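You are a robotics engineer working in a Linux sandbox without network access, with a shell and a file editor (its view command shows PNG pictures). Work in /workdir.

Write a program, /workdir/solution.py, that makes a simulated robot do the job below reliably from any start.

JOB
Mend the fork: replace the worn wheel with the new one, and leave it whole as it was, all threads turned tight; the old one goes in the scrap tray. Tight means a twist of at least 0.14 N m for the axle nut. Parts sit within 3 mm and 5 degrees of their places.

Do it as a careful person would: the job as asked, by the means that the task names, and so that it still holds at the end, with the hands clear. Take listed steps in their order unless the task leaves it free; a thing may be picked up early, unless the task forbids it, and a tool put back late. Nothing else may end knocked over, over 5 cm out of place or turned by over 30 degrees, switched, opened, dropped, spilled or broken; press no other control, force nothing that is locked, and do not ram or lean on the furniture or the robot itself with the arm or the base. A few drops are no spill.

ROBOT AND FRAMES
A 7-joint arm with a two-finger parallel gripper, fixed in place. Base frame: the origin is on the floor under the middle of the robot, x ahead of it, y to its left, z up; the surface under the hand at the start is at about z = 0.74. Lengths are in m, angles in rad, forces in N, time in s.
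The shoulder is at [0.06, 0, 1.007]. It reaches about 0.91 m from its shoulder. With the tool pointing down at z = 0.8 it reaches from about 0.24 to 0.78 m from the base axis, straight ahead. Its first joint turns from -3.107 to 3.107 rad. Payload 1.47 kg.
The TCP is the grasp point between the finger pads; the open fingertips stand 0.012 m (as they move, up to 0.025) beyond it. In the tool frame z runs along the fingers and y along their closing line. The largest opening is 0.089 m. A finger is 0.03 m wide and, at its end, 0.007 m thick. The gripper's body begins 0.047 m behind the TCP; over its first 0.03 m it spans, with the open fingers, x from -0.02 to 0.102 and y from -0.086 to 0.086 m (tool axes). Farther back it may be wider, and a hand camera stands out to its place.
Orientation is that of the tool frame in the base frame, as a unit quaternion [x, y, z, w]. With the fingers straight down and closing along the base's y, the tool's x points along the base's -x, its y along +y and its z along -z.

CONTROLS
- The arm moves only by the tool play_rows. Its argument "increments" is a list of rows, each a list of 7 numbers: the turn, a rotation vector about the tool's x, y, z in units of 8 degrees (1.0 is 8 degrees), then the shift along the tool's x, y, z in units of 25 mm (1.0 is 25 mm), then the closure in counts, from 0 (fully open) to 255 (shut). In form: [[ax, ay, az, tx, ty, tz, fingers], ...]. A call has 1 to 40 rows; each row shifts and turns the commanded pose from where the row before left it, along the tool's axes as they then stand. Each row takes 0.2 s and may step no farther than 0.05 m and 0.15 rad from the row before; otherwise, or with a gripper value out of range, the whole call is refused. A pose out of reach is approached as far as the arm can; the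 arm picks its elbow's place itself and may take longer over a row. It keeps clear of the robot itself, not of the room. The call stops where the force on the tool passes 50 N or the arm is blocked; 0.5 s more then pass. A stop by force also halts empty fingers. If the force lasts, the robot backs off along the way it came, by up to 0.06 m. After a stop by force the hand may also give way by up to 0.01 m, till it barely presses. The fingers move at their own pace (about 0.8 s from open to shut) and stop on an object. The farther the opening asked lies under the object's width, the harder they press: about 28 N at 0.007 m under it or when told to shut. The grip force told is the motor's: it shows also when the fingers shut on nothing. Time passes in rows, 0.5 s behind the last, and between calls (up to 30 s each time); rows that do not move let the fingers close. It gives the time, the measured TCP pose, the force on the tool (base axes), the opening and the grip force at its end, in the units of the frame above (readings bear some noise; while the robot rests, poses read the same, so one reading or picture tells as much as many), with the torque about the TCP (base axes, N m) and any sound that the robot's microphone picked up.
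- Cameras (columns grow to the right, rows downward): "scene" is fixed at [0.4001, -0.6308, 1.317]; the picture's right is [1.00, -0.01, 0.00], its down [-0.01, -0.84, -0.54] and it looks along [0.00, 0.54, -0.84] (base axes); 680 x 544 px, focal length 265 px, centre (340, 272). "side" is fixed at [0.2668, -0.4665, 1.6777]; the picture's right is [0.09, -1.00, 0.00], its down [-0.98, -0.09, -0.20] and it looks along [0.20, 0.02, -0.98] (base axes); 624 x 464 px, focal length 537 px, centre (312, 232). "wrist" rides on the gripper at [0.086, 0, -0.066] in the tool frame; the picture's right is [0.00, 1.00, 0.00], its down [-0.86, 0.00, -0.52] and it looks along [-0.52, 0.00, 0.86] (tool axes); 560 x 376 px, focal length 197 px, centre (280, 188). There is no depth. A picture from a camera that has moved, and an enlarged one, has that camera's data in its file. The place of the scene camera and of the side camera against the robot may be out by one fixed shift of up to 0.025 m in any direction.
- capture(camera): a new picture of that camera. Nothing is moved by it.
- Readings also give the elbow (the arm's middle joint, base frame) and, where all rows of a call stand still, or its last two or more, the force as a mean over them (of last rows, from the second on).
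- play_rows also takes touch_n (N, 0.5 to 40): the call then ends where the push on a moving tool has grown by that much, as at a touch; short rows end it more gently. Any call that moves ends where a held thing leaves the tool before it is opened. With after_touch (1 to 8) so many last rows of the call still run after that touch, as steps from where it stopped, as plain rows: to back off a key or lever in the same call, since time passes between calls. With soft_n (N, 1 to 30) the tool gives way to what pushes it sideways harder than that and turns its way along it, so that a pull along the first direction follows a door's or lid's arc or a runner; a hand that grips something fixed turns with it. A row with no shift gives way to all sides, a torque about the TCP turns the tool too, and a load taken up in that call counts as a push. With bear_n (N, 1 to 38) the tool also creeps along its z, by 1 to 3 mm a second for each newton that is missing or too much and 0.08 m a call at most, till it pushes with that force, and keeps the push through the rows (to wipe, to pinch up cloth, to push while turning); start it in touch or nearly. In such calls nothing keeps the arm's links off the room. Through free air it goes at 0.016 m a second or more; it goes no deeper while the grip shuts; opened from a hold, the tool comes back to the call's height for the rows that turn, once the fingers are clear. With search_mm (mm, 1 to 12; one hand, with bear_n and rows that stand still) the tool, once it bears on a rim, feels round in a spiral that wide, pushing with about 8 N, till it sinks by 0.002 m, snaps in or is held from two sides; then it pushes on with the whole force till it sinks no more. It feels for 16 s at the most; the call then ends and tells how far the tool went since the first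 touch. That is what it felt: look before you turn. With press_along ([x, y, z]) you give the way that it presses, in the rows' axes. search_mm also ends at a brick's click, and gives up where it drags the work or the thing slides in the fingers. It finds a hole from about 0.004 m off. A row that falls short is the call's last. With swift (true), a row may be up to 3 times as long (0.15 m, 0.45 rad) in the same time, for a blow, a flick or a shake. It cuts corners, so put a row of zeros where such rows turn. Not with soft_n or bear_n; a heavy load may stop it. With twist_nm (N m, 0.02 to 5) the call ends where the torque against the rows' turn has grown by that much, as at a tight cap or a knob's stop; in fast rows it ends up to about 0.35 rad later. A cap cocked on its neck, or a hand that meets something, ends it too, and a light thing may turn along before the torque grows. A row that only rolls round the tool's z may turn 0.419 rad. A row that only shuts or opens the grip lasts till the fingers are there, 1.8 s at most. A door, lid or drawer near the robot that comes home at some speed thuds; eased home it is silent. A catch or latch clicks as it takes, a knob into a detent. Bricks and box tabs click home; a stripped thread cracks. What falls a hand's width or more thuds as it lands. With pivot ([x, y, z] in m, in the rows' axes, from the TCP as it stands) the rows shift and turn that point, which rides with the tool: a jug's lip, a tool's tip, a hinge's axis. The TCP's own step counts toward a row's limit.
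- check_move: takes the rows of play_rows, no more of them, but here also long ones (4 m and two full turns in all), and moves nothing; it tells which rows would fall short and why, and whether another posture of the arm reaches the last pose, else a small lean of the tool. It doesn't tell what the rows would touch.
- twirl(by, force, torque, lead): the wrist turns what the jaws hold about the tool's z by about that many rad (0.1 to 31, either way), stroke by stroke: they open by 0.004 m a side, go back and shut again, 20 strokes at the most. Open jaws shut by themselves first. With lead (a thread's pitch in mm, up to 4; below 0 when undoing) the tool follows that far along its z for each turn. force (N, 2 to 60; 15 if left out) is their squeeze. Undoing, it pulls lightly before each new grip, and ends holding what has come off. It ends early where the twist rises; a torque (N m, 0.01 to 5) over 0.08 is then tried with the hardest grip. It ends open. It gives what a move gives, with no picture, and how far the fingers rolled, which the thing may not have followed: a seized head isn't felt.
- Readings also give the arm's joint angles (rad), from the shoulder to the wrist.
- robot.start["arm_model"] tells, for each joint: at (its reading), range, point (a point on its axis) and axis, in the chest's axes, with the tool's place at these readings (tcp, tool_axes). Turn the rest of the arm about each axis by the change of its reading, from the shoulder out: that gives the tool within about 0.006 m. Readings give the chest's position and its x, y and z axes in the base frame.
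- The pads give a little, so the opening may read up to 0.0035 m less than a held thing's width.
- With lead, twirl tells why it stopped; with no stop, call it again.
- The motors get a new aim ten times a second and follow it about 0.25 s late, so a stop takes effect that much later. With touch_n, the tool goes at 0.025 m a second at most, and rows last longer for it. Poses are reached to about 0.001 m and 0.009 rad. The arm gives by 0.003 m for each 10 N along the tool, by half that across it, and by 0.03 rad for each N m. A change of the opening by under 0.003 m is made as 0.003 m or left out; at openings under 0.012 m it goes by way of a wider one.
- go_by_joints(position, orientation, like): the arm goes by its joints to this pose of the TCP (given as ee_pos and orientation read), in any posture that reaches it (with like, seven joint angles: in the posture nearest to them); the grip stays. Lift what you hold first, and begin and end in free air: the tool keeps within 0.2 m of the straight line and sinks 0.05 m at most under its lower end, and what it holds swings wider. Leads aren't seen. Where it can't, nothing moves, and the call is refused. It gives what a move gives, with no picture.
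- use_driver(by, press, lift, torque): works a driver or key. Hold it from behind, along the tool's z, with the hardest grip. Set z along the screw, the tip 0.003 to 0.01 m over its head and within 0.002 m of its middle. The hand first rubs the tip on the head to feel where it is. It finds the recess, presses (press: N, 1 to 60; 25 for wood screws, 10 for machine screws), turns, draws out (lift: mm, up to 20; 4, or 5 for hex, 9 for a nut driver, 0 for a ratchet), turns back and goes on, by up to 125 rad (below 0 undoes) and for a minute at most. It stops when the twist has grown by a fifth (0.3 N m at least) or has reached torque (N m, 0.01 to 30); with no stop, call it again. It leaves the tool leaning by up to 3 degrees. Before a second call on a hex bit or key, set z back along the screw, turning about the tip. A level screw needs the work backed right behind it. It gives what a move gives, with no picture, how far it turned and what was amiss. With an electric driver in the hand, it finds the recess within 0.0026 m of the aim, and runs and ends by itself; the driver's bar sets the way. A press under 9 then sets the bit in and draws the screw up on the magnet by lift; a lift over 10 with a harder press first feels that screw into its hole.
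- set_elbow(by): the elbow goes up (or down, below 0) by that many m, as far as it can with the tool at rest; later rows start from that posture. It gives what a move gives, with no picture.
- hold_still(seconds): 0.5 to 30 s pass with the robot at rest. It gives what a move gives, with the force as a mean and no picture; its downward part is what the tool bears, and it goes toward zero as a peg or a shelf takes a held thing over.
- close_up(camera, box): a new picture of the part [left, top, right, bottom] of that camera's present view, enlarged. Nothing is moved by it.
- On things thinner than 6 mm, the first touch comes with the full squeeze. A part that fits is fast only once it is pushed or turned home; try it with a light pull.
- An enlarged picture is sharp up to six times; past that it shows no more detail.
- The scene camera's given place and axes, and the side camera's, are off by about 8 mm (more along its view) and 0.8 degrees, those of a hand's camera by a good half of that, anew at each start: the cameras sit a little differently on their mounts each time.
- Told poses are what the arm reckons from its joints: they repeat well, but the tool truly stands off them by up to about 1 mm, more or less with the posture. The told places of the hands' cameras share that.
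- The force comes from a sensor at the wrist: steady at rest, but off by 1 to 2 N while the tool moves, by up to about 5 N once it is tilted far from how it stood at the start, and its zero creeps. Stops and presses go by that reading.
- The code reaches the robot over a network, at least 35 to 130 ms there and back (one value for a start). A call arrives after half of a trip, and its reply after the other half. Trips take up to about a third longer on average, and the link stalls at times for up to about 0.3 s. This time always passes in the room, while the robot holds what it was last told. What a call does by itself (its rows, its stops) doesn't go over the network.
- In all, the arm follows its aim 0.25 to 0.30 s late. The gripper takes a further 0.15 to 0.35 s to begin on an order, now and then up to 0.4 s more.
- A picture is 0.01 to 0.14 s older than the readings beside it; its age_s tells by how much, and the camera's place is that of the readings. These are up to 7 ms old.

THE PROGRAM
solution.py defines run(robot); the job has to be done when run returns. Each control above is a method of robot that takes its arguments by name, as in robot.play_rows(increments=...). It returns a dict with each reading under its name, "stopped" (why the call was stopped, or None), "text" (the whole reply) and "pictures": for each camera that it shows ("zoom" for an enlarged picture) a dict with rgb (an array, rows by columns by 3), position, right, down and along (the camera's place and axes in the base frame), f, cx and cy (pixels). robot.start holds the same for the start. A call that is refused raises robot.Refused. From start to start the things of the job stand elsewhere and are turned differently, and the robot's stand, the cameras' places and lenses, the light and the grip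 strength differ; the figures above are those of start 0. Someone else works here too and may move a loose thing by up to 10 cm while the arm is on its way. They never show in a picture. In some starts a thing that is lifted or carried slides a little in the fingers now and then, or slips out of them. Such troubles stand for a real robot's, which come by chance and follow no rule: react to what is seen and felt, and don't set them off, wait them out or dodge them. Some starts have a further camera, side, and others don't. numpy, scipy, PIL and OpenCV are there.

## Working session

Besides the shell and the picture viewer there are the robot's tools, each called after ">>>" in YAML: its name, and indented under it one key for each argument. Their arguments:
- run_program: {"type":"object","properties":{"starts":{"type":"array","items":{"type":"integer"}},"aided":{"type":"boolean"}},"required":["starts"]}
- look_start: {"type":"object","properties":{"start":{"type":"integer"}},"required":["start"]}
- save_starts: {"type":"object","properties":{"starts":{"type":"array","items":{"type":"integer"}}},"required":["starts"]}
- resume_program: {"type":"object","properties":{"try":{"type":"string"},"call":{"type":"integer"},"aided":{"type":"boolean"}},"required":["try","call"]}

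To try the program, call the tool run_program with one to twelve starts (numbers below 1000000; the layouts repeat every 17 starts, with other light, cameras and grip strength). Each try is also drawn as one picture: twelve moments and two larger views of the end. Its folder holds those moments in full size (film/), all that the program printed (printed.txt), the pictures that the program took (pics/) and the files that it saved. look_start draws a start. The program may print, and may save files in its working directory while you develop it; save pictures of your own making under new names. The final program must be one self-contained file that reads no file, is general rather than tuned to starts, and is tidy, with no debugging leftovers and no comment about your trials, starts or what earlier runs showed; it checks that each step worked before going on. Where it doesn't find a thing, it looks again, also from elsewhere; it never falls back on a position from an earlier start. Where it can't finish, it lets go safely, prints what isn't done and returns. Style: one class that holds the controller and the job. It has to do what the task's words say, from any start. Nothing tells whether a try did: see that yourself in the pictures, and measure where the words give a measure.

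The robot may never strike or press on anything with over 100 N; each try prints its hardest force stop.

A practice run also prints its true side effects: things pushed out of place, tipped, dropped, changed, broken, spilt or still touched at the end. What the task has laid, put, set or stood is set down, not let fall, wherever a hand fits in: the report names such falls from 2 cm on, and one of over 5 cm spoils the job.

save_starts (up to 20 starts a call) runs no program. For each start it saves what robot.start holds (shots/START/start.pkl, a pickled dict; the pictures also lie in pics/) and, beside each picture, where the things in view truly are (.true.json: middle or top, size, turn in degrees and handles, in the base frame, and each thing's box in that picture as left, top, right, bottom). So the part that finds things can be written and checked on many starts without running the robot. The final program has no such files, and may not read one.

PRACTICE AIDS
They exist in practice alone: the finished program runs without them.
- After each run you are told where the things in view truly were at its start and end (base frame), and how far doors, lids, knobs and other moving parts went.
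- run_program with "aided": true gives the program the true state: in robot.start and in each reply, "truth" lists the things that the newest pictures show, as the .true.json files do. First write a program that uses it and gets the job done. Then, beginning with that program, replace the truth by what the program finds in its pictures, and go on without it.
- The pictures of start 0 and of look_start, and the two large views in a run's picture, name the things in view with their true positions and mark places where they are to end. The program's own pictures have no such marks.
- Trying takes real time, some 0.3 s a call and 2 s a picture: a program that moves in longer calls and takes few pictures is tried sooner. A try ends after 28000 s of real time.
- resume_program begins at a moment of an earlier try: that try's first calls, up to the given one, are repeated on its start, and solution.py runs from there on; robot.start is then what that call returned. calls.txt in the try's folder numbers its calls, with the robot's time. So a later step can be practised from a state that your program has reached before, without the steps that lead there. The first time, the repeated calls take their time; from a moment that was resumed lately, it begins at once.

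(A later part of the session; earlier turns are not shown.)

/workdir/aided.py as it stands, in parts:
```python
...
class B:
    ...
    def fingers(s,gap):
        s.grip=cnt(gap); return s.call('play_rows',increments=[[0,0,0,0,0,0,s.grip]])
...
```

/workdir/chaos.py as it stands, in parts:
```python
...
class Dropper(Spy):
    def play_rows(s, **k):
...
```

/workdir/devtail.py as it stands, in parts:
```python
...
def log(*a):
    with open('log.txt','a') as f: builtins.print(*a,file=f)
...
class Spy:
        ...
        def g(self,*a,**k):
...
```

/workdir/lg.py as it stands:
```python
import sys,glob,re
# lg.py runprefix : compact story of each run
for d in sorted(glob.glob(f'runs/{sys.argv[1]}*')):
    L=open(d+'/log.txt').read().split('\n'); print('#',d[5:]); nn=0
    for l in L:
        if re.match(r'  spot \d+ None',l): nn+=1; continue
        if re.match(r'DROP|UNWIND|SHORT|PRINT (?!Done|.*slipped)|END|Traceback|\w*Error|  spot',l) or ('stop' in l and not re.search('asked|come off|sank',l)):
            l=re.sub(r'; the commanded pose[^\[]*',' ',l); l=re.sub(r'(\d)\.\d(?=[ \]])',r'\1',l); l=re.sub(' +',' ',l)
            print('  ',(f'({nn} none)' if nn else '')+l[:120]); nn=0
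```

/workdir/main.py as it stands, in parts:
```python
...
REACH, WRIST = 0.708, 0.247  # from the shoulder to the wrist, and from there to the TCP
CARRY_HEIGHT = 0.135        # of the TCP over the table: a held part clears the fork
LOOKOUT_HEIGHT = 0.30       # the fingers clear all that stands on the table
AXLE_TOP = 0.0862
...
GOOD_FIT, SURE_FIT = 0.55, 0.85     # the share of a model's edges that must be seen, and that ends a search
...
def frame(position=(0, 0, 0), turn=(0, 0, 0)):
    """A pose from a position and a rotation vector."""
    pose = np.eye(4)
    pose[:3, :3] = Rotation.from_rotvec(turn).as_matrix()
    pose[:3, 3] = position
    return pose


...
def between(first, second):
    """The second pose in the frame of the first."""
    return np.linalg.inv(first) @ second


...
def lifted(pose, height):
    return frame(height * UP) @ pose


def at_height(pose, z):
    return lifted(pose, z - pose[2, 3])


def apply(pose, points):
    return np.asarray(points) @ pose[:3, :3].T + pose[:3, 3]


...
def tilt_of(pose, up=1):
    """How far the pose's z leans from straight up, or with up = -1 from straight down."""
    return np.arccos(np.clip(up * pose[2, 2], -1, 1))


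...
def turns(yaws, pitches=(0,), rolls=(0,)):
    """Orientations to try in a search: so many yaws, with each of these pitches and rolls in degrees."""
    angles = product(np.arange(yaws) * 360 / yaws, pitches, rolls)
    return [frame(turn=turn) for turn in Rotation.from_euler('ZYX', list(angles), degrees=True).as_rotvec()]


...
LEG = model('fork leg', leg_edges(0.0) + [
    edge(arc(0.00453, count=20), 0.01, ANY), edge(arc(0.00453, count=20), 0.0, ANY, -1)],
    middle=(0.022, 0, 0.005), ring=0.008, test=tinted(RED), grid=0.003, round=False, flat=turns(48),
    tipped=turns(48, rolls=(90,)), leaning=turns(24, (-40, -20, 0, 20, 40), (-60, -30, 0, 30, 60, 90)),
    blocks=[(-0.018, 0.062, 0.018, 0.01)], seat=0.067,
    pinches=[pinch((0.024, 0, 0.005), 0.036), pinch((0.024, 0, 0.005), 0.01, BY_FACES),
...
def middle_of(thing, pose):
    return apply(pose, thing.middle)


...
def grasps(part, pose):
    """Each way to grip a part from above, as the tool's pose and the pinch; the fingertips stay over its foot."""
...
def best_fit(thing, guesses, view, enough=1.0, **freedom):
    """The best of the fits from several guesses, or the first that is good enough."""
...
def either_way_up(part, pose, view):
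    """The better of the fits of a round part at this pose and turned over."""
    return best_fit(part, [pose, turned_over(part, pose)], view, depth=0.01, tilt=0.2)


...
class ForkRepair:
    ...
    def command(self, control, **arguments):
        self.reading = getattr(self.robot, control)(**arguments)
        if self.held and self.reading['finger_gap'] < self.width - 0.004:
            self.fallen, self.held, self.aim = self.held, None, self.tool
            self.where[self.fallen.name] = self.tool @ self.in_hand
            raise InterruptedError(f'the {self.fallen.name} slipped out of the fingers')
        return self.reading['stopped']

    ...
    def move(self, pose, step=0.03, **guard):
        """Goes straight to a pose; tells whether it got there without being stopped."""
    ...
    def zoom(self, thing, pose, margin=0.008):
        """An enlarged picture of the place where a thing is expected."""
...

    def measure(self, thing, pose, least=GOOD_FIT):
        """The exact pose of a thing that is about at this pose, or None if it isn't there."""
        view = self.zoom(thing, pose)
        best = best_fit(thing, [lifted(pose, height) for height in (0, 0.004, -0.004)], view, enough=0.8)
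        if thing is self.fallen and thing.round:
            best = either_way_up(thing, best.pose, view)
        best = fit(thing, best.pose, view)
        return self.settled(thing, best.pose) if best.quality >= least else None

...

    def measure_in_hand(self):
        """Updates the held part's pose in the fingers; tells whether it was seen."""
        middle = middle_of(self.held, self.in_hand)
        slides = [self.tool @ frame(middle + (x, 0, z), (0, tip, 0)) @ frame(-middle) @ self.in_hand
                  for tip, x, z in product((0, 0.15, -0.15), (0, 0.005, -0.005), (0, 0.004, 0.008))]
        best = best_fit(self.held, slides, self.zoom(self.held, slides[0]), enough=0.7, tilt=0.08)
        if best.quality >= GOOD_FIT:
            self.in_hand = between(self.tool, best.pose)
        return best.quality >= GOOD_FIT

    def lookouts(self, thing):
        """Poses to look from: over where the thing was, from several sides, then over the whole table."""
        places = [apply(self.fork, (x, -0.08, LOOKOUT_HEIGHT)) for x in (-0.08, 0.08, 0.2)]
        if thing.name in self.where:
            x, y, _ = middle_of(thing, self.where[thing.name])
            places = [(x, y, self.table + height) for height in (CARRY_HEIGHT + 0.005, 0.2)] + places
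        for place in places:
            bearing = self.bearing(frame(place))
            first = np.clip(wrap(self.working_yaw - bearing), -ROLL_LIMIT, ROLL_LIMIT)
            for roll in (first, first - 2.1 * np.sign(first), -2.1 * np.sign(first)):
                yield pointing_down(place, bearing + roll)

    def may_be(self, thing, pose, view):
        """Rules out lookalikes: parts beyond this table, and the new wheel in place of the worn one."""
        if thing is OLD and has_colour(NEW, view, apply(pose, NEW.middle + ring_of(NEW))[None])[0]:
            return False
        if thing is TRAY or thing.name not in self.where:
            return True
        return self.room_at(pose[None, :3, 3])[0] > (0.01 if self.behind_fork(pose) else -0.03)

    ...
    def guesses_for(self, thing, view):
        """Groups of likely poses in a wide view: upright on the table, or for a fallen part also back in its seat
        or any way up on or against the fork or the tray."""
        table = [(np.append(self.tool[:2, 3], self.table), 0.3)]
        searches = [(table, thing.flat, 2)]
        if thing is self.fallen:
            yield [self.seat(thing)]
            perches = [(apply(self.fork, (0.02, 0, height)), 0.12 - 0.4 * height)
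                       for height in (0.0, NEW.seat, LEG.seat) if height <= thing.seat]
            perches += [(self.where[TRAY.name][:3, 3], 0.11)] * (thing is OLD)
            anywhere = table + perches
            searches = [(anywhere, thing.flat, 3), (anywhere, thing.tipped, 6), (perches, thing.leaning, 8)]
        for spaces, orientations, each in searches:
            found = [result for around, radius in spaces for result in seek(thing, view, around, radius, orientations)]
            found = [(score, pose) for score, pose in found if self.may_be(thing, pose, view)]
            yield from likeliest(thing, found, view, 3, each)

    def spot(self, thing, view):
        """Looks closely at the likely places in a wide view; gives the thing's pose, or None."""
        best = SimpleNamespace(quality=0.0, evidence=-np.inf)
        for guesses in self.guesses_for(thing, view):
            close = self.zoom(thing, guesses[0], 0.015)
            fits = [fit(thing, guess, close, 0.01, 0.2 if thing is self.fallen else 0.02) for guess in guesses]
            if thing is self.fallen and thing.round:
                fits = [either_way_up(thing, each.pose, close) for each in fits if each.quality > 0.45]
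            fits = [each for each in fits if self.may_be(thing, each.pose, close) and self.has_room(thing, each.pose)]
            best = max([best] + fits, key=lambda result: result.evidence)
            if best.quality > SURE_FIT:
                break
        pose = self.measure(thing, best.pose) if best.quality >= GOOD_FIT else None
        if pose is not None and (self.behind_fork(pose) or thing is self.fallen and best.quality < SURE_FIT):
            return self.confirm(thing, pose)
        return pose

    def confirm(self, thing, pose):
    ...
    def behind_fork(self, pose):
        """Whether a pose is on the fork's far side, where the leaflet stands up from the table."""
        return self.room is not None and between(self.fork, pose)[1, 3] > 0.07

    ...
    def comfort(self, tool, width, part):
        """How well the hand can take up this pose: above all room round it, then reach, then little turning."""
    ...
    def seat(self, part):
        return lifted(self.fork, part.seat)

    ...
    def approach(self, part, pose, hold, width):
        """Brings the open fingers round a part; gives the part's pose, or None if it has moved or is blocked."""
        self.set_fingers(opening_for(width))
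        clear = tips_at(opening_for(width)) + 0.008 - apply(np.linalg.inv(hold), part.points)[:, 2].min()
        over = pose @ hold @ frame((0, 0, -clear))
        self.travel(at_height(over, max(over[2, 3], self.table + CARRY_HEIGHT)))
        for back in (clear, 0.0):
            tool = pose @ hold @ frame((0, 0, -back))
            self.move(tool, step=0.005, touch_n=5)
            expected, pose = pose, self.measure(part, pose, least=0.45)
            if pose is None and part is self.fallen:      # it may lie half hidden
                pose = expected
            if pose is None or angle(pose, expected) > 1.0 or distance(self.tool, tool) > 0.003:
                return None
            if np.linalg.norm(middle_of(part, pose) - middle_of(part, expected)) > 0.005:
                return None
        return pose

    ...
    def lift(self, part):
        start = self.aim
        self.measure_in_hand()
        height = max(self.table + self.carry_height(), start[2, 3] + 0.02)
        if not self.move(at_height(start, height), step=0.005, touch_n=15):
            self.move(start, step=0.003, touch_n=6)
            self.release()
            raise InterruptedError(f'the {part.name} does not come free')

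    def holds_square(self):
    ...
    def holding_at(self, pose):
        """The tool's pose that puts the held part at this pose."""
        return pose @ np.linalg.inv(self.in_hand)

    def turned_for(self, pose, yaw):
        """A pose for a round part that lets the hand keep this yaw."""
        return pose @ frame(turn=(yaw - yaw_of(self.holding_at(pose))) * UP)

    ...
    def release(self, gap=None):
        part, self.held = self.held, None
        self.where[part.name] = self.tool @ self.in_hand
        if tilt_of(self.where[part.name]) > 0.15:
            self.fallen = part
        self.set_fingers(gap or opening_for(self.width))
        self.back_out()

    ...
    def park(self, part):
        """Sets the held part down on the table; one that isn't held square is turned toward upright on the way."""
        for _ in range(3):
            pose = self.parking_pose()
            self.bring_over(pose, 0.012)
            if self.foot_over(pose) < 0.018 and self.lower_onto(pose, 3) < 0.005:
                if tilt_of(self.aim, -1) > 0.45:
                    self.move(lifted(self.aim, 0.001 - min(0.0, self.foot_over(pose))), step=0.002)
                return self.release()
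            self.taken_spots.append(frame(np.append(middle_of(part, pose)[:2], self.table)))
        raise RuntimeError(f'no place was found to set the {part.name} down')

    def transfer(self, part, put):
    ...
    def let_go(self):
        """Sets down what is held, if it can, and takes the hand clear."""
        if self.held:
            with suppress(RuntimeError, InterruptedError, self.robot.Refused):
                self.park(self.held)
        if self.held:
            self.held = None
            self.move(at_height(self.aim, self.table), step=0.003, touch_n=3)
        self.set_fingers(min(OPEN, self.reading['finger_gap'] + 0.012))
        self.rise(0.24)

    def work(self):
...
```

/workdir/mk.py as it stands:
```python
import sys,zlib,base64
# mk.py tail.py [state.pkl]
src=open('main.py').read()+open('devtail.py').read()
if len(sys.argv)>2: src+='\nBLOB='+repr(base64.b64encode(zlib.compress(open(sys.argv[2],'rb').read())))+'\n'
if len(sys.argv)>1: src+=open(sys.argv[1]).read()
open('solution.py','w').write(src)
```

>>> resume_program:
  try: "041_start402"
  call: 64
  aided: true

```text
start 402: the program ran to its end; ended at 302 s after 8 calls; force stops 0; side effects: sf bald is still touched; picture: runs/042_start402/film.png
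truly, at the start (base frame, m): new wheel middle [0.159, 0.579, 0.757], turned -13.0 degrees; red fork leg middle [0.327, 0.55, 0.812], turned -45.0 degrees; axle nut middle [0.311, 0.566, 0.824], turned -45.0 degrees; worn wheel middle [0.311, 0.566, 0.789], turned -45.0 degrees; scrap tray top [0.449, 0.386, 0.744], turned -77.0 degrees; scrap tray middle [0.449, 0.386, 0.754], turned -77.0 degrees
truly, at the end (base frame, m): new wheel middle [0.159, 0.579, 0.757], turned -13.0 degrees; red fork leg middle [0.22, 0.464, 0.745], turned -45.0 degrees; axle nut middle [0.233, 0.643, 0.747], turned -52.0 degrees; worn wheel middle [0.31, 0.565, 0.869], turned -45.0 degrees; scrap tray top [0.449, 0.386, 0.744], turned -77.0 degrees; scrap tray middle [0.449, 0.386, 0.754], turned -77.0 degrees; fork leaflet middle [0.549, 0.738, 0.873], turned -59.0 degrees; roller bearing middle [0.046, 0.795, 0.744], turned 116.0 degrees; shaft nut middle [-0.018, 0.739, 0.747], turned -45.0 degrees; orange star wheel middle [0.028, 0.884, 0.747], turned 47.0 degrees
start [311.3 565.1 793. ] [0.4 1.1] F [2.2, 1.7, 0.3] T [0.06, 0.02, 0.0] None
0 [311.2 565.2 799.7] [0. 0.] F [3.4, 5.7, -6.1] T [0.06, -0.01, -0.01] None
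1 [311.3 565.2 809.6] [ 0.6 -1.5] F [2.1, 4.4, -5.2] T [0.11, -0.12, 0.0] None
2 [311.3 565.3 818.3] [ 0.6 -1.5] F [3.3, 7.0, -7.7] T [0.09, -0.09, 0.0] None
3 [311.1 565.2 829.5] [ 0.6 -1.5] F [2.9, 5.6, -6.2] T [0.07, -0.11, -0.01] None
4 [311.1 565.2 839.2] [ 0.6 -1.5] F [3.2, 5.4, -6.4] T [0.02, -0.05, 0.0] None
5 [310.  564.5 852.7] [ 0.6 -1.5] F [-0.5, -0.2, -1.7] T [0.02, -0.07, 0.0] None
6 [310.4 565.  863.4] [-0.4 -1.1] F [-0.1, -0.1, -2.1] T [0.01, -0.01, 0.0] None
7 [310.5 565.1 873. ] [-0.4 -1.1] F [-0.2, 0.0, -1.8] T [0.0, -0.02, 0.01] None
```

```bash
cd /workdir && cp main.py main_v5.py && cat > ed12.py <<'EOF'
s=open('main.py').read()
def rep(a,b):
    global s
    assert s.count(a)==1,(s.count(a),a); s=s.replace(a,b)
rep("""CARRY_HEIGHT = 0.135 ""","""GIVE = 0.00015              # of the arm across the tool, in m for each N
CARRY_HEIGHT = 0.135 """)
rep("""        if not self.move(at_height(start, height), step=0.005, touch_n=15):
            self.move(start, step=0.003, touch_n=6)
            self.release()
            raise InterruptedError(f'the {part.name} does not come free')
""","""        for _ in range(3):
            if self.move(at_height(self.aim, height), step=0.005, touch_n=15):
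                return
            self.move(frame(GIVE * np.multiply(self.reading['force'], (1, 1, 0))) @ self.aim)   # eases off the axle
        self.move(start, step=0.003, touch_n=6)
        self.release()
        raise InterruptedError(f'the {part.name} does not come free')
""")
rep("""        middle = middle_of(self.held, self.in_hand)
        slides = [self.tool @ frame(middle + (x, 0, z), (0, tip, 0)) @ frame(-middle) @ self.in_hand
                  for tip, x, z in product((0, 0.15, -0.15), (0, 0.005, -0.005), (0, 0.004, 0.008))]
        best = best_fit(self.held, slides, self.zoom(self.held, slides[0]), enough=0.7, tilt=0.08)
""","""        middle = middle_of(self.held, self.in_hand)
        slides, swings = ([self.tool @ frame(middle + (x, 0, z), (0, tip, 0)) @ frame(-middle) @ self.in_hand
                           for tip, x, z in product(tips, (0, 0.005, -0.005), (0, 0.004, 0.008))]
                          for tips in ((0, 0.15, -0.15), np.outer((0.4, 0.7, 1.0, 1.3), (1, -1)).ravel()))
        view = self.zoom(self.held, slides[0])
        best = best_fit(self.held, slides, view, enough=0.7, tilt=0.08)
        if best.quality < 0.65:
            best = best_fit(self.held, [best.pose] + swings, view, tilt=0.15)
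""")
rep("""        or any way up on or against the fork or the tray.\"\"\"""","""        or on the axle's tip, or any way up on or against the fork or the tray.\"\"\"""")
rep("""            yield [self.seat(thing)]
""","""            yield [self.seat(thing)]
            yield [lifted(self.fork, AXLE_TOP - 0.005) @ turn for turn in turns(1) + turns(8, (25,)) * thing.round]
""")
rep("""        pose = self.measure(thing, best.pose) if best.quality >= GOOD_FIT else None
        if pose is not None and (self.behind_fork(pose) or thing is self.fallen and best.quality < SURE_FIT):
""","""        pose = self.measure(thing, best.pose) if best.quality >= GOOD_FIT else None
        if pose is None or not self.may_be(thing, pose, view):
            return None
        if self.behind_fork(pose) or thing is self.fallen and best.quality < SURE_FIT:
""")
rep("""        raise RuntimeError(f'no place was found to set the {part.name} down')
""","""        del self.taken_spots[-3:]       # so many misses are due to how the part hangs
        self.move(at_height(self.aim, self.table), step=0.002, touch_n=3)
        self.release()
        self.fallen = part
        raise InterruptedError(f'the {part.name} could not be set down level')
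""")
rep("""        if self.held:
            with suppress(RuntimeError, InterruptedError, self.robot.Refused):
                self.park(self.held)
        if self.held:
            self.held = None
            self.move(at_height(self.aim, self.table), step=0.003, touch_n=3)
""","""        if self.held:
            with suppress(InterruptedError, self.robot.Refused):
                self.park(self.held)
        self.held = None
""")
rep('''"""Sets down what is held, if it can, and takes the hand clear."""''','''"""Sets down what is held and takes the hand clear."""''')
open('main.py','w').write(s)
EOF
python ed12.py && awk 'length>120' main.py; grep -h "inhand" runs/03[3-9]*/log.txt | awk '{print $3}' | sort | uniq -c | head -32 | tr '\n' ' '
```

```text
      1 q0.29       1 q0.51       1 q0.65       1 q0.69       1 q0.71       2 q0.72      10 q0.73      14 q0.74      21 q0.75      14 q0.76      17 q0.77       9 q0.78       8 q0.79       4 q0.80       4 q0.81      24 q0.82      66 q0.83      63 q0.84      62 q0.85      50 q0.86      26 q0.87       9 q0.88       9 q0.89      16 q0.90      17 q0.91      16 q0.92      31 q0.93      42 q0.94      42 q0.95      66 q0.96      81 q0.97     120 q0.98 
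```

```bash
cd /workdir && cat > ed13.py <<'EOF'
s=open('main.py').read()
def rep(a,b):
    global s
    assert s.count(a)==1,(s.count(a),a); s=s.replace(a,b)
a=s.index("    def measure_in_hand(self):"); b=s.index("    def lookouts(self, thing):")
s=s[:a]+'''    def slides(self, tips, depths):
        """Poses that the held part may have slid to: tipped about the closing line, and out along the fingers."""
        middle = middle_of(self.held, self.in_hand)
        return [self.tool @ frame(middle + (x, 0, z), (0, tip, 0)) @ frame(-middle) @ self.in_hand
                for tip, x, z in product(tips, (0, 0.005, -0.005), depths)]

    def measure_in_hand(self):
        """Updates the held part's pose in the fingers; tells whether it was seen."""
        view = self.zoom(self.held, self.tool @ self.in_hand)
        best = best_fit(self.held, self.slides((0, 0.15, -0.15), (0, 0.004, 0.008)), view, enough=0.7, tilt=0.08)
        if best.quality < 0.65:
            far = best_fit(self.held, self.slides(np.linspace(-1.2, 1.2, 9), (0, 0.005, 0.01, 0.016)), view, tilt=0.15)
            best = far if far.quality >= 0.7 else best
        if best.quality >= GOOD_FIT:
            self.in_hand = between(self.tool, best.pose)
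        return best.quality >= GOOD_FIT

'''+s[b:]
open('main.py','w').write(s)
EOF
python ed13.py && awk 'length>120' main.py; cat > staged2.py <<'EOF'

# ---- practice harness: wheel let go over the axle's tip, leg gripped by its ends
import random
class J(ForkRepair):
    drops=3; ends=2
    def scrap(self,wheel):
        if self.drops and np.linalg.norm(between(self.fork,self.tool)[:2,3])<0.02:
            self.drops-=1; a=self.rng.uniform(0,6.28); d=self.rng.uniform(0.0015,0.005)
            pose=self.turned_for(self.fork@frame((d*np.cos(a),d*np.sin(a),AXLE_TOP+self.rng.uniform(0.003,0.02))),self.working_yaw)
            self.move(self.holding_at(pose),touch_n=5)
            self.robot.play_rows(increments=[[0]*7]*3)
            self.robot.play_rows(increments=[[0,0,0,0,0,-1,0]]*3)
            t=self.robot.T.get(self.held.name)
            log('DROP',self.robot.n,self.held.name,'to',apply(np.linalg.inv(self.fork),t['centre'])*1000,'tilt',t['tilt'])
            self.closure=min(255,self.closure+12)
            self.command('play_rows',increments=[[0]*6+[self.closure]])
        return super().scrap(wheel)
    def choose_grasp(self,part,pose,failed):
        if part is LEG and self.ends and pose[2,3]<self.table+0.01:
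            self.ends-=1
            c=[g for g in grasps(part,pose) if g[1] is LEG.pinches[2] and self.comfort(g[0],0.08,part)>0 and tilt_of(g[0],-1)>0.1]
            if c: log('DROP ends'); return self.rng.choice(c)
        return super().choose_grasp(part,pose,failed)
    def screw_on(self,nut): raise RuntimeError('enough')
def run(robot):
    s=Spy(robot); j=J(s); j.rng=random.Random(int(robot.start['pictures']['wrist']['rgb'].sum()))
    try: j.work()
    except Exception: log(traceback.format_exc()); raise
    log('END',s.n,s.t,time.process_time(),'elbow',s.low,'wound',round(s.wound,2))
EOF
python mk.py staged2.py
```

```text
(no output)
```

>>> run_program:
  starts: [402,406,52,55,58,60]
  aided: true

```text
start 402: the program ran to its end; ended at 639 s after 301 calls; force stops 0; side effects: none; picture: runs/043_start402/film.png
truly, at the start (base frame, m): new wheel middle [0.159, 0.579, 0.757], turned -13.0 degrees; red fork leg middle [0.327, 0.55, 0.812], turned -45.0 degrees; axle nut middle [0.311, 0.566, 0.824], turned -45.0 degrees; worn wheel middle [0.311, 0.566, 0.789], turned -45.0 degrees; scrap tray top [0.449, 0.386, 0.744], turned -77.0 degrees; scrap tray middle [0.449, 0.386, 0.754], turned -77.0 degrees
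truly, at the end (base frame, m): new wheel middle [0.311, 0.566, 0.789], turned -15.0 degrees; red fork leg middle [0.327, 0.55, 0.812], turned -45.0 degrees; axle nut middle [0.233, 0.642, 0.747], turned -54.0 degrees; worn wheel middle [0.45, 0.385, 0.761], turned 103.0 degrees; scrap tray top [0.45, 0.386, 0.744], turned -77.0 degrees; roller bearing middle [0.046, 0.795, 0.744], turned 116.0 degrees; shaft nut middle [-0.018, 0.739, 0.747], turned -45.0 degrees; fork leaflet middle [0.549, 0.738, 0.873], turned -59.0 degrees; orange star wheel middle [0.028, 0.884, 0.747], turned 47.0 degrees; scrap tray middle [0.45, 0.386, 0.754], turned -77.0 degrees; belt pulley middle [-0.064, 0.806, 0.748], turned -45.0 degrees
Trying again: the worn wheel slipped out of the fingers.
Trying again: the fork leg slipped out of the fingers.
Stopped: enough. Not done: screw the axle nut tight; check the tray and clear the hand.

start 406: the program ran to its end; ended at 909 s after 450 calls; force stops 0; side effects: none; picture: runs/043_start406/film.png
truly, at the start (base frame, m): new wheel middle [0.385, 0.55, 0.757], turned -145.0 degrees; red fork leg middle [0.47, 0.408, 0.812], turned -90.0 degrees; axle nut middle [0.47, 0.43, 0.824], turned -90.0 degrees; worn wheel middle [0.47, 0.43, 0.789], turned -90.0 degrees; scrap tray top [0.461, 0.241, 0.744], turned -103.0 degrees; scrap tray middle [0.461, 0.241, 0.754], turned -103.0 degrees; fork leaflet middle [0.709, 0.308, 0.873], turned -104.0 degrees
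truly, at the end (base frame, m): new wheel middle [0.47, 0.43, 0.789], turned 140.0 degrees; red fork leg middle [0.47, 0.409, 0.812], turned -90.0 degrees; axle nut middle [0.5, 0.54, 0.747], turned -103.0 degrees; worn wheel middle [0.471, 0.235, 0.761], turned -60.0 degrees; scrap tray top [0.472, 0.235, 0.744], turned -105.0 degrees; roller bearing middle [0.445, 0.78, 0.744], turned 71.0 degrees; fork leaflet middle [0.709, 0.308, 0.873], turned -104.0 degrees; shaft nut middle [0.36, 0.785, 0.747], turned -90.0 degrees; scrap tray middle [0.472, 0.235, 0.754], turned -105.0 degrees; orange star wheel middle [0.495, 0.855, 0.747], turned 2.0 degrees; belt pulley middle [0.375, 0.865, 0.748], turned -90.0 degrees
Trying again: the worn wheel slipped out of the fingers.
Trying again: the worn wheel slipped out of the fingers.
Stopped: enough. Not done: screw the axle nut tight; check the tray and clear the hand.

start 52: the program ran to its end; ended at 816 s after 357 calls; force stops 0; side effects: none; picture: runs/043_start52/film.png
truly, at the start (base frame, m): new wheel middle [0.366, -0.179, 0.757], turned 135.0 degrees; red fork leg middle [0.47, -0.392, 0.812], turned -90.0 degrees; axle nut middle [0.47, -0.37, 0.824], turned -90.0 degrees; worn wheel middle [0.47, -0.37, 0.789], turned -90.0 degrees; scrap tray top [0.336, -0.537, 0.744], turned -101.0 degrees; scrap tray middle [0.336, -0.537, 0.754], turned -101.0 degrees
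truly, at the end (base frame, m): new wheel middle [0.47, -0.37, 0.789], turned -83.0 degrees; red fork leg middle [0.471, -0.392, 0.812], turned -90.0 degrees; axle nut middle [0.469, -0.26, 0.747], turned -141.0 degrees; worn wheel middle [0.337, -0.538, 0.761], turned 77.0 degrees; scrap tray top [0.338, -0.538, 0.744], turned -100.0 degrees; roller bearing middle [0.445, -0.02, 0.744], turned 71.0 degrees; shaft nut middle [0.36, -0.015, 0.747], turned -90.0 degrees; scrap tray middle [0.338, -0.538, 0.754], turned -100.0 degrees; orange star wheel middle [0.495, 0.055, 0.747], turned 2.0 degrees; fork leaflet middle [0.781, -0.459, 0.873], turned -89.0 degrees; belt pulley middle [0.375, 0.065, 0.748], turned -90.0 degrees
Trying again: the worn wheel slipped out of the fingers.
Trying again: the worn wheel slipped out of the fingers.
Trying again: the worn wheel slipped out of the fingers.
Trying again: the worn wheel slipped out of the fingers.
Stopped: enough. Not done: screw the axle nut tight; check the tray and clear the hand.

start 55: the program ran to its end; ended at 834 s after 420 calls; force stops 0; side effects: none; picture: runs/043_start55/film.png
truly, at the start (base frame, m): new wheel middle [0.105, 0.603, 0.757], turned 10.0 degrees; red fork leg middle [0.242, 0.52, 0.812], turned 0.0 degrees; axle nut middle [0.22, 0.52, 0.824], turned 0.0 degrees; worn wheel middle [0.22, 0.52, 0.789], turned 0.0 degrees; scrap tray top [0.397, 0.478, 0.744], turned -5.0 degrees; scrap tray middle [0.397, 0.478, 0.754], turned -5.0 degrees
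truly, at the end (base frame, m): new wheel middle [0.22, 0.52, 0.789], turned 16.0 degrees; red fork leg middle [0.242, 0.52, 0.812], turned 0.0 degrees; axle nut middle [0.111, 0.52, 0.747], turned -6.0 degrees; worn wheel middle [0.396, 0.479, 0.761], turned -12.0 degrees; scrap tray top [0.397, 0.478, 0.744], turned -5.0 degrees; scrap tray middle [0.397, 0.478, 0.754], turned -5.0 degrees; fork leaflet middle [0.344, 0.79, 0.873], turned -8.0 degrees
Trying again: the worn wheel slipped out of the fingers.
Trying again: the worn wheel slipped out of the fingers.
Trying again: the worn wheel slipped out of the fingers.
Trying again: the worn wheel slipped out of the fingers.
Stopped: enough. Not done: screw the axle nut tight; check the tray and clear the hand.

start 58: the program ran to its end; ended at 647 s after 538 calls; force stops 0; side effects: none; picture: runs/043_start58/film.png
truly, at the start (base frame, m): new wheel middle [0.37, 0.482, 0.757], turned -19.0 degrees; red fork leg middle [0.52, 0.458, 0.812], turned -90.0 degrees; axle nut middle [0.52, 0.48, 0.824], turned -90.0 degrees; worn wheel middle [0.52, 0.48, 0.789], turned -90.0 degrees; scrap tray top [0.524, 0.275, 0.744], turned -116.0 degrees; teal camp t-shirt middle [0.5, -0.248, 0.766], its own corners (two of the hem, then the upper outer ends) [[0.445, -0.271, 0.746], [0.47, -0.224, 0.742], [0.509, -0.282, 0.741], [0.498, -0.102, 0.747]], the middle of its top edge [0.539, -0.21, 0.742], 20% lying open; scrap tray middle [0.524, 0.275, 0.754], turned -116.0 degrees
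truly, at the end (base frame, m): new wheel middle [0.37, 0.482, 0.757], turned -19.0 degrees; red fork leg middle [0.371, 0.353, 0.745], turned -90.0 degrees; axle nut middle [0.415, 0.575, 0.747], turned -98.0 degrees; worn wheel middle [0.647, 0.443, 0.778], turned -26.0 degrees; scrap tray top [0.524, 0.275, 0.744], turned -116.0 degrees; scrap tray middle [0.524, 0.275, 0.754], turned -116.0 degrees; fork leaflet middle [0.784, 0.464, 0.873], turned -91.0 degrees
Trying again: the worn wheel slipped out of the fingers.
Trying again: the worn wheel slipped out of the fingers.
For now, the worn wheel was not found.
Stopped: the worn wheel was not found. Not done: put the worn wheel in the scrap tray; fit the new wheel; put the fork leg back; screw the axle nut tight; check the tray and clear the hand.

start 60: the program ran to its end; ended at 790 s after 391 calls; force stops 0; side effects: none; picture: runs/043_start60/film.png
truly, at the start (base frame, m): new wheel middle [0.361, -0.262, 0.757], turned 125.0 degrees; red fork leg middle [0.47, -0.392, 0.812], turned -90.0 degrees; axle nut middle [0.47, -0.37, 0.824], turned -90.0 degrees; worn wheel middle [0.47, -0.37, 0.789], turned -90.0 degrees; scrap tray top [0.558, -0.556, 0.744], turned -67.0 degrees; roller bearing middle [0.445, -0.02, 0.744], turned 71.0 degrees; shaft nut middle [0.36, -0.015, 0.747], turned -90.0 degrees; orange star wheel middle [0.495, 0.055, 0.747], turned 2.0 degrees; belt pulley middle [0.375, 0.065, 0.748], turned -90.0 degrees; roller shaft middle [0.46, 0.18, 0.83], turned -90.0 degrees
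truly, at the end (base frame, m): new wheel middle [0.47, -0.37, 0.789], turned -145.0 degrees; red fork leg middle [0.47, -0.392, 0.812], turned -90.0 degrees; axle nut middle [0.47, -0.259, 0.747], turned -103.0 degrees; worn wheel middle [0.559, -0.556, 0.761], turned -171.0 degrees; scrap tray top [0.558, -0.556, 0.744], turned -67.0 degrees; roller bearing middle [0.445, -0.02, 0.744], turned 71.0 degrees; shaft nut middle [0.36, -0.015, 0.747], turned -90.0 degrees; scrap tray middle [0.558, -0.556, 0.754], turned -67.0 degrees; orange star wheel middle [0.495, 0.055, 0.747], turned 2.0 degrees; fork leaflet middle [0.805, -0.436, 0.873], turned -91.0 degrees; belt pulley middle [0.375, 0.065, 0.748], turned -90.0 degrees
Trying again: the worn wheel slipped out of the fingers.
Trying again: the worn wheel slipped out of the fingers.
Trying again: the worn wheel slipped out of the fingers.
Stopped: enough. Not done: screw the axle nut tight; check the tray and clear the hand.
```

```bash
cd /workdir && python lg.py 043 | grep -vE "left the tool"
```

```text
# 043_start402
   DROP 69 worn wheel to [ 8 -8 94] tilt 47
   (1 none) spot 96 [ 37 -79 35] y-135 t180 cpu2.2
    spot 112 [ 37 -79. 35. ] y44 t180 cpu0.4
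    spot 144 [ 128 -162 37] y-31 t90 cpu2.7
    spot 222 [ -12 -148 -0. ] y-14 t0 cpu0.3
   DROP ends
    spot 239 [ -17 -145 -0. ] y-4 t0 cpu0.3
   DROP ends
   PRINT Stopped: enough. Not done: screw the axle nut tight; check the tray and clear the hand.
   END 301 639 31.092213052 elbow 1.134 wound 0.87
# 043_start406
   DROP 70 worn wheel to [-123. -21. 22] tilt 164
   (2 none) spot 110 [-124 -15 41] y-90 t163 cpu2.6
    spot 141 [ 128 -149 38] y-3 t90 cpu3.0
    spot 158 [114 -90 35. ] y90 t180 cpu0.4
    spot 174 [114 -90 35. ] y90 t180 cpu0.4
    spot 191 [114 -90 35] y90 t180 cpu0.4
   UNWIND 215 was 2.21 [0.634, 0.012, 0.29, 1.674, -0.002, 1.457, -0.003]
    spot 221 [ 131 -103 35. ] y90 t180 cpu0.4
    spot 242 [ 156 -193 35] y-89 t180 cpu2.8
   UNWIND 266 was 2.23 [0.494, 0.014, 0.459, 1.674, -0.009, 1.459, 0.007]
    spot 282 [ 130. -156. 38] y-1 t90 cpu7.5
    spot 310 [ 111 -143 0] y90 t0 cpu0.4
    spot 328 [195 2 0] y165 t0 cpu0.3
   DROP ends
   DROP ends
   PRINT Stopped: enough. Not done: screw the axle nut tight; check the tray and clear the hand.
   END 450 909 59.664987504 elbow 1.0979 wound 0.56
# 043_start52
   DROP 73 worn wheel to [ 0 0 49] tilt 0
    spot 91 [ 0 -0 31] y89 t0 cpu7.9
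   DROP 104 worn wheel to [-63 -67 21] tilt 171
    spot 112 [-65 -70 37] y90 t170 cpu0.4
    spot 150 [187 -3. 38. ] y-0 t90 cpu4.0
    spot 177 [196 -7 38] y-3 t90 cpu4.0
    spot 205 [190 18 0] y89 t0 cpu0.3
    spot 222 [191 19 0] y89 t0 cpu0.3
   DROP ends
   DROP ends
   UNWIND 339 was 1.75 [-0.705, 0.007, 0.138, 1.681, 0.0, 1.456, 0.002]
   PRINT Stopped: enough. Not done: screw the axle nut tight; check the tray and clear the hand.
   END 357 815 37.567841739 elbow 1.0791 wound 0.15
# 043_start55
   DROP 69 worn wheel to [ 0 0 49] tilt 0
    spot 87 [ 0 0 32] y0 t0 cpu7.2
   DROP 100 worn wheel to [ 71 102 17] tilt 180
   (2 none) spot 139 [ 72 102 35] y-179 t180 cpu2.8
    spot 167 [-159 -89 35] y0 t180 cpu0.4
    spot 183 [-159 -89 35] y0 t180 cpu0.4
    spot 199 [-159 -89 35] y0 t180 cpu0.3
    spot 216 [-159 -89 35] y0 t180 cpu0.4
    spot 247 [-136 -122. 38] y31 t90 cpu2.9
    spot 265 [ -85 -175 0] y0 t0 cpu0.4
   DROP ends
   DROP ends
   PRINT Stopped: enough. Not done: screw the axle nut tight; check the tray and clear the hand.
   END 420 834 53.267319222 elbow 1.093 wound 1.06
# 043_start58
   UNWIND 2 was 1.61 [-0.105, 0.01, 0.131, 1.677, -0.005, 1.456, 0.005]
   DROP 72 worn wheel to [-0 -1 48] tilt 0
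    spot 90 [ 0 -0 31] y90 t0 cpu7.4
   DROP 103 worn wheel to [ 36 125 37] tilt 90
   (15 none)PRINT For now, the worn wheel was not found.
   (15 none)PRINT Stopped: the worn wheel was not found. Not done: put the worn wheel in the scrap tray; fit the new wheel; put the 
   END 538 647 170.870886033 elbow 1.131 wound 0.73
# 043_start60
   DROP 68 worn wheel to [-2 -4 97] tilt 26
    spot 75 [ 0 0 81] y-135 t25 cpu0.2
   DROP 88 worn wheel to [ -6 -105 17] tilt 180
    spot 99 [ -8. -106 35] y-90 t180 cpu3.0
    spot 118 [ -8 -106 35] y-90 t180 cpu2.6
    spot 135 [ -7 -104 35] y90 t180 cpu0.5
    spot 151 [ -8. -104 35] y90 t180 cpu0.4
    spot 167 [ -7 -104 35] y90 t180 cpu0.4
    spot 205 [189 -86 37] y-0 t90 cpu4.5
   SHORT 245 row 6 (row 6: the arm is stretched; short by 0.001 m and 0.122 rad)
   SHORT 246 row 2 (row 2: the arm is stretched; short by 0.002 m and 0.122 rad)
   SHORT 247 row 2 (row 2: the arm is stretched; short by 0.002 m and 0.052 rad)
   SHORT 248 row 2 (row 2: the arm is stretched; short by 0.002 m and 0.105 rad)
   SHORT 257 row 6 (row 6: the arm is stretched; short by 0.001 m and 0.105 rad)
   SHORT 258 row 1 (row 1: the arm is stretched; short by 0.001 m and 0.052 rad)
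   SHORT 260 row 1 (row 1: the arm is stretched; short by 0.002 m and 0.052 rad)
   SHORT 261 row 2 (row 2: the arm is stretched; short by 0.002 m and 0.052 rad)
    spot 268 [186. 89 4. ] y90 t0 cpu0.4
    spot 282 [-133 -183 0. ] y90 t0 cpu0.1
    spot 309 [ 7 -167 -0. ] y31 t0 cpu0.3
   DROP ends
   DROP ends
   PRINT Stopped: enough. Not done: screw the axle nut tight; check the tray and clear the hand.
   END 391 790 35.393341669 elbow 1.0381 wound 1.03
```

```bash
cd /workdir && sed -n '/spot 167/,/spot 247/p' runs/043_start55/log.txt | cut -c1-200 | head -40; sed -n '/spot 99/,/spot 205/p' runs/043_start60/log.txt | cut -c1-200 | head -40
```

```text
  spot 167 [-159.6  -89.1   35.3] y0.2 t180.0 cpu0.4
  choose_grasp 167 [-158.   -92.1   31.5] y-62.3 t157.5 view cpu0.1
  measure 172 worn wheel q0.99 [-159.5  -90.5   35.2] y0.2 t180.0 err [ 0.2 -1.1  0.6] true tilt 180
  measure 174 worn wheel q0.89 [-159.2  -91.2   11.7] y0.2 t0.0 err [ 0.5 -1.9 12.1] true tilt 180
  measure 183 worn wheel q0.98 [-159.8  -89.3   35.4] y0.2 t180.0 err [-0.2  0.   0.8] true tilt 180
  spot 183 [-159.8  -89.3   35.4] y0.2 t180.0 cpu0.4
  choose_grasp 183 [-157.3  -91.6   31.7] y-41.4 t157.5 view cpu0.1
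  measure 188 worn wheel q0.98 [-158.9  -90.5   35.2] y0.2 t180.0 err [ 0.8 -1.2  0.6] true tilt 180
  measure 190 worn wheel q0.91 [-158.8  -90.2   11.8] y0.2 t0.0 err [ 0.8 -0.9 12.2] true tilt 180
  measure 199 worn wheel q0.99 [-159.5  -89.4   35.3] y0.2 t180.0 err [ 0.1 -0.1  0.7] true tilt 180
  spot 199 [-159.5  -89.4   35.3] y0.2 t180.0 cpu0.3
  choose_grasp 199 [-156.3  -88.3   31.5] y18.3 t157.5 view cpu0.1
  measure 204 worn wheel q0.97 [-159.   -89.2   35. ] y0.2 t180.0 err [0.6 0.1 0.4] true tilt 180
  measure 206 worn wheel q0.99 [-158.5  -89.3   35.4] y0.2 t180.0 err [1.2 0.  0.8] true tilt 180
  inhand 208 q0.99 [ 2.8  1.6 18.2] t159.3 0.0755 F [-1.3, -0.3, 3.2] err [ 1.2 -0.4  0.7] true tilt 180
    stop 209 play_rows 15 stopped in row 10: the held thing left the tool; the commanded pose is now the measured one [0.0639, 0.4326, 0.8172] [-0.8, 0.4, 0.2]
PRINT Trying again: the worn wheel slipped out of the fingers.
  measure 216 worn wheel q0.99 [-159.3  -89.3   35.6] y0.2 t180.0 err [ 0.4 -0.   1. ] true tilt 180
  spot 216 [-159.3  -89.3   35.6] y0.2 t180.0 cpu0.4
  choose_grasp 216 [-157.3  -92.1   31.8] y-53.7 t157.5 view cpu0.1
  measure 221 worn wheel q0.98 [-158.8  -90.5   35.7] y0.2 t180.0 err [ 0.9 -1.2  1.1] true tilt 180
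  measure 223 worn wheel q0.94 [-158.5  -90.8   35.3] y0.2 t180.0 err [ 1.2 -1.5  0.7] true tilt 180
  inhand 225 q0.94 [ 2.2 -2.1 17.8] t159.4 0.0755 F [-0.9, 0.1, 0.3] err [ 0.2 -1.2  0.8] true tilt 180
  parking_pose 226 [-137.9 -122.6   39.1] y-152.4 t93.4 cpu3.0
  inhand 229 q0.98 [ 2.  -2.8 17.1] t159.3 0.0755 F [-0.5, 0.5, -1.4] err [ 0.3 -0.8  1.1] true tilt 91
  inhand 231 q0.99 [ 1.4 -3.6 17.6] t159.4 0.0755 F [-0.5, 0.4, -1.9] err [ 0.2 -1.4  0.9] true tilt 92
  lower 232 0.8 off [0.7 0.5] [-0.9, 0.5, 0.3]
  measure 247 worn wheel q0.85 [-136.1 -122.    38.3] y31.0 t90.0 err [-0.5  0.3  0.2] true tilt 90
  spot 247 [-136.1 -122.    38.3] y31.0 t90.0 cpu2.9
  spot 99 [  -8.  -106.3   35.3] y-90.0 t180.0 cpu3.0
  choose_grasp 99 [  -5.5 -108.7   31.5] y-44.5 t157.5 view cpu0.1
  measure 104 worn wheel q0.97 [  -8.3 -106.5   35. ] y-90.0 t180.0 err [-1.4 -1.2  0.2] true tilt 180
  measure 106 worn wheel q0.89 [  -7.7 -106.9   11.9] y-90.0 t0.0 err [-0.8 -1.6 12.1] true tilt 180
  measure 118 worn wheel q0.96 [  -8.2 -106.1   35.4] y-90.0 t180.0 err [-1.3 -0.9  0.6] true tilt 180
  spot 118 [  -8.2 -106.1   35.4] y-90.0 t180.0 cpu2.6
  choose_grasp 118 [  -9.9 -105.7   32.1] y165.7 t168.7 view cpu0.1
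  measure 123 worn wheel q0.98 [  -8.9 -106.1   35.4] y-90.0 t180.0 err [-2.  -0.8  0.6] true tilt 180
  measure 125 worn wheel q0.94 [  -9.5 -105.5   35.8] y-90.0 t180.0 err [-2.6 -0.2  1. ] true tilt 180
  inhand 127 q0.93 [-0.8 -0.7 17.9] t168.7 0.0756 F [-0.3, 0.3, 0.6] err [-2.3 -0.  -0.4] true tilt 180
    stop 128 play_rows 15 stopped in row 11: the held thing left the tool; the commanded pose is now the measured one [0.364, -0.3589, 0.824] [-0.6, 0.4, 0.3]
PRINT Trying again: the worn wheel slipped out of the fingers.
  measure 135 worn wheel q0.97 [  -7.7 -104.1   35.4] y90.0 t180.0 err [-0.8  0.2  0.6] true tilt 180
  spot 135 [  -7.7 -104.1   35.4] y90.0 t180.0 cpu0.5
  choose_grasp 135 [  -5.7 -106.9   31.6] y-54.5 t157.5 view cpu0.1
  measure 140 worn wheel q0.94 [  -7.6 -105.1   35.3] y90.0 t180.0 err [-0.7 -0.8  0.5] true tilt 180
  measure 142 worn wheel q0.90 [  -7.4 -105.5   11.9] y90.0 t0.0 err [-0.5 -1.2 12.1] true tilt 180
  measure 151 worn wheel q0.95 [  -8.  -104.3   35.4] y90.0 t180.0 err [-1.1  0.   0.6] true tilt 180
  spot 151 [  -8.  -104.3   35.4] y90.0 t180.0 cpu0.4
  choose_grasp 151 [  -7.2 -107.6   31.6] y-76.6 t157.5 view cpu0.1
  measure 156 worn wheel q0.95 [  -8.1 -104.9   35.4] y90.0 t180.0 err [-1.2 -0.6  0.6] true tilt 180
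  measure 158 worn wheel q0.90 [  -8.1 -105.4   11.8] y90.0 t0.0 err [-1.2 -1.2 12. ] true tilt 180
  measure 167 worn wheel q1.00 [  -7.7 -104.2   35.2] y90.0 t180.0 err [-0.8  0.   0.4] true tilt 180
  spot 167 [  -7.7 -104.2   35.2] y90.0 t180.0 cpu0.4
  choose_grasp 167 [  -9.4 -104.4   32. ] y-173.7 t168.8 view cpu0.1
  measure 172 worn wheel q0.95 [  -8.5 -104.2   35.4] y90.0 t180.0 err [-1.6  0.1  0.6] true tilt 180
  measure 174 worn wheel q0.93 [  -9.2 -104.4   35.2] y90.0 t180.0 err [-2.3 -0.1  0.4] true tilt 180
  inhand 176 q0.90 [-0.4  1.  17.2] t169.0 0.0756 F [-0.6, 0.3, 0.2] err [-2.6 -0.7  0.8] true tilt 180
  parking_pose 177 [190.3 -78.8  41.9] y-1.4 t103.0 cpu3.4
  inhand 180 q0.95 [-0.   1.7 16.8] t169.9 0.0756 F [-0.2, 0.5, -1.6] err [-1.2 -0.7  0.2] true tilt 103
  inhand 182 q0.97 [-0.2  1.8 17. ] t169.4 0.0756 F [-0.3, 0.2, -1.2] err [-0.4 -0.6  1. ] true tilt 102
  lower 183 1.4 off [ 0.1 -1.3] [-0.8, 0.6, 0.6]
  measure 203 worn wheel q0.90 [190.7 -84.5  38.5] y2.7 t90.0 err [-1.3  2.3  0.2] true tilt 90
  measure 205 worn wheel q0.98 [189.5 -86.4  37.9] y-0.7 t90.0 err [-1.4  0.5 -0.4] true tilt 90
  spot 205 [189.5 -86.4  37.9] y-0.7 t90.0 cpu4.5
```

```bash
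cd /workdir && cat > ed14.py <<'EOF'
s=open('main.py').read()
def rep(a,b):
    global s
    assert s.count(a)==1,(s.count(a),a); s=s.replace(a,b)
rep("""    def measure(self, thing, pose, least=GOOD_FIT):
""","""    def measure(self, thing, pose, least=GOOD_FIT, half_hidden=False):
""")
rep("""        if thing is self.fallen and thing.round:
            best = either_way_up(thing, best.pose, view)
        best = fit""","""        if thing is self.fallen and thing.round and not half_hidden:
            best = either_way_up(thing, best.pose, view)
        best = fit""")
rep("""self.measure(part, pose, least=0.45)
""","""self.measure(part, pose, least=0.45, half_hidden=back == 0)
""")
rep("""      # it may lie half hidden""","""      # it may lie under something""")
open('main.py','w').write(s)
EOF
python ed14.py && awk 'length>120' main.py; python mk.py chaos.py
```

```text
(no output)
```

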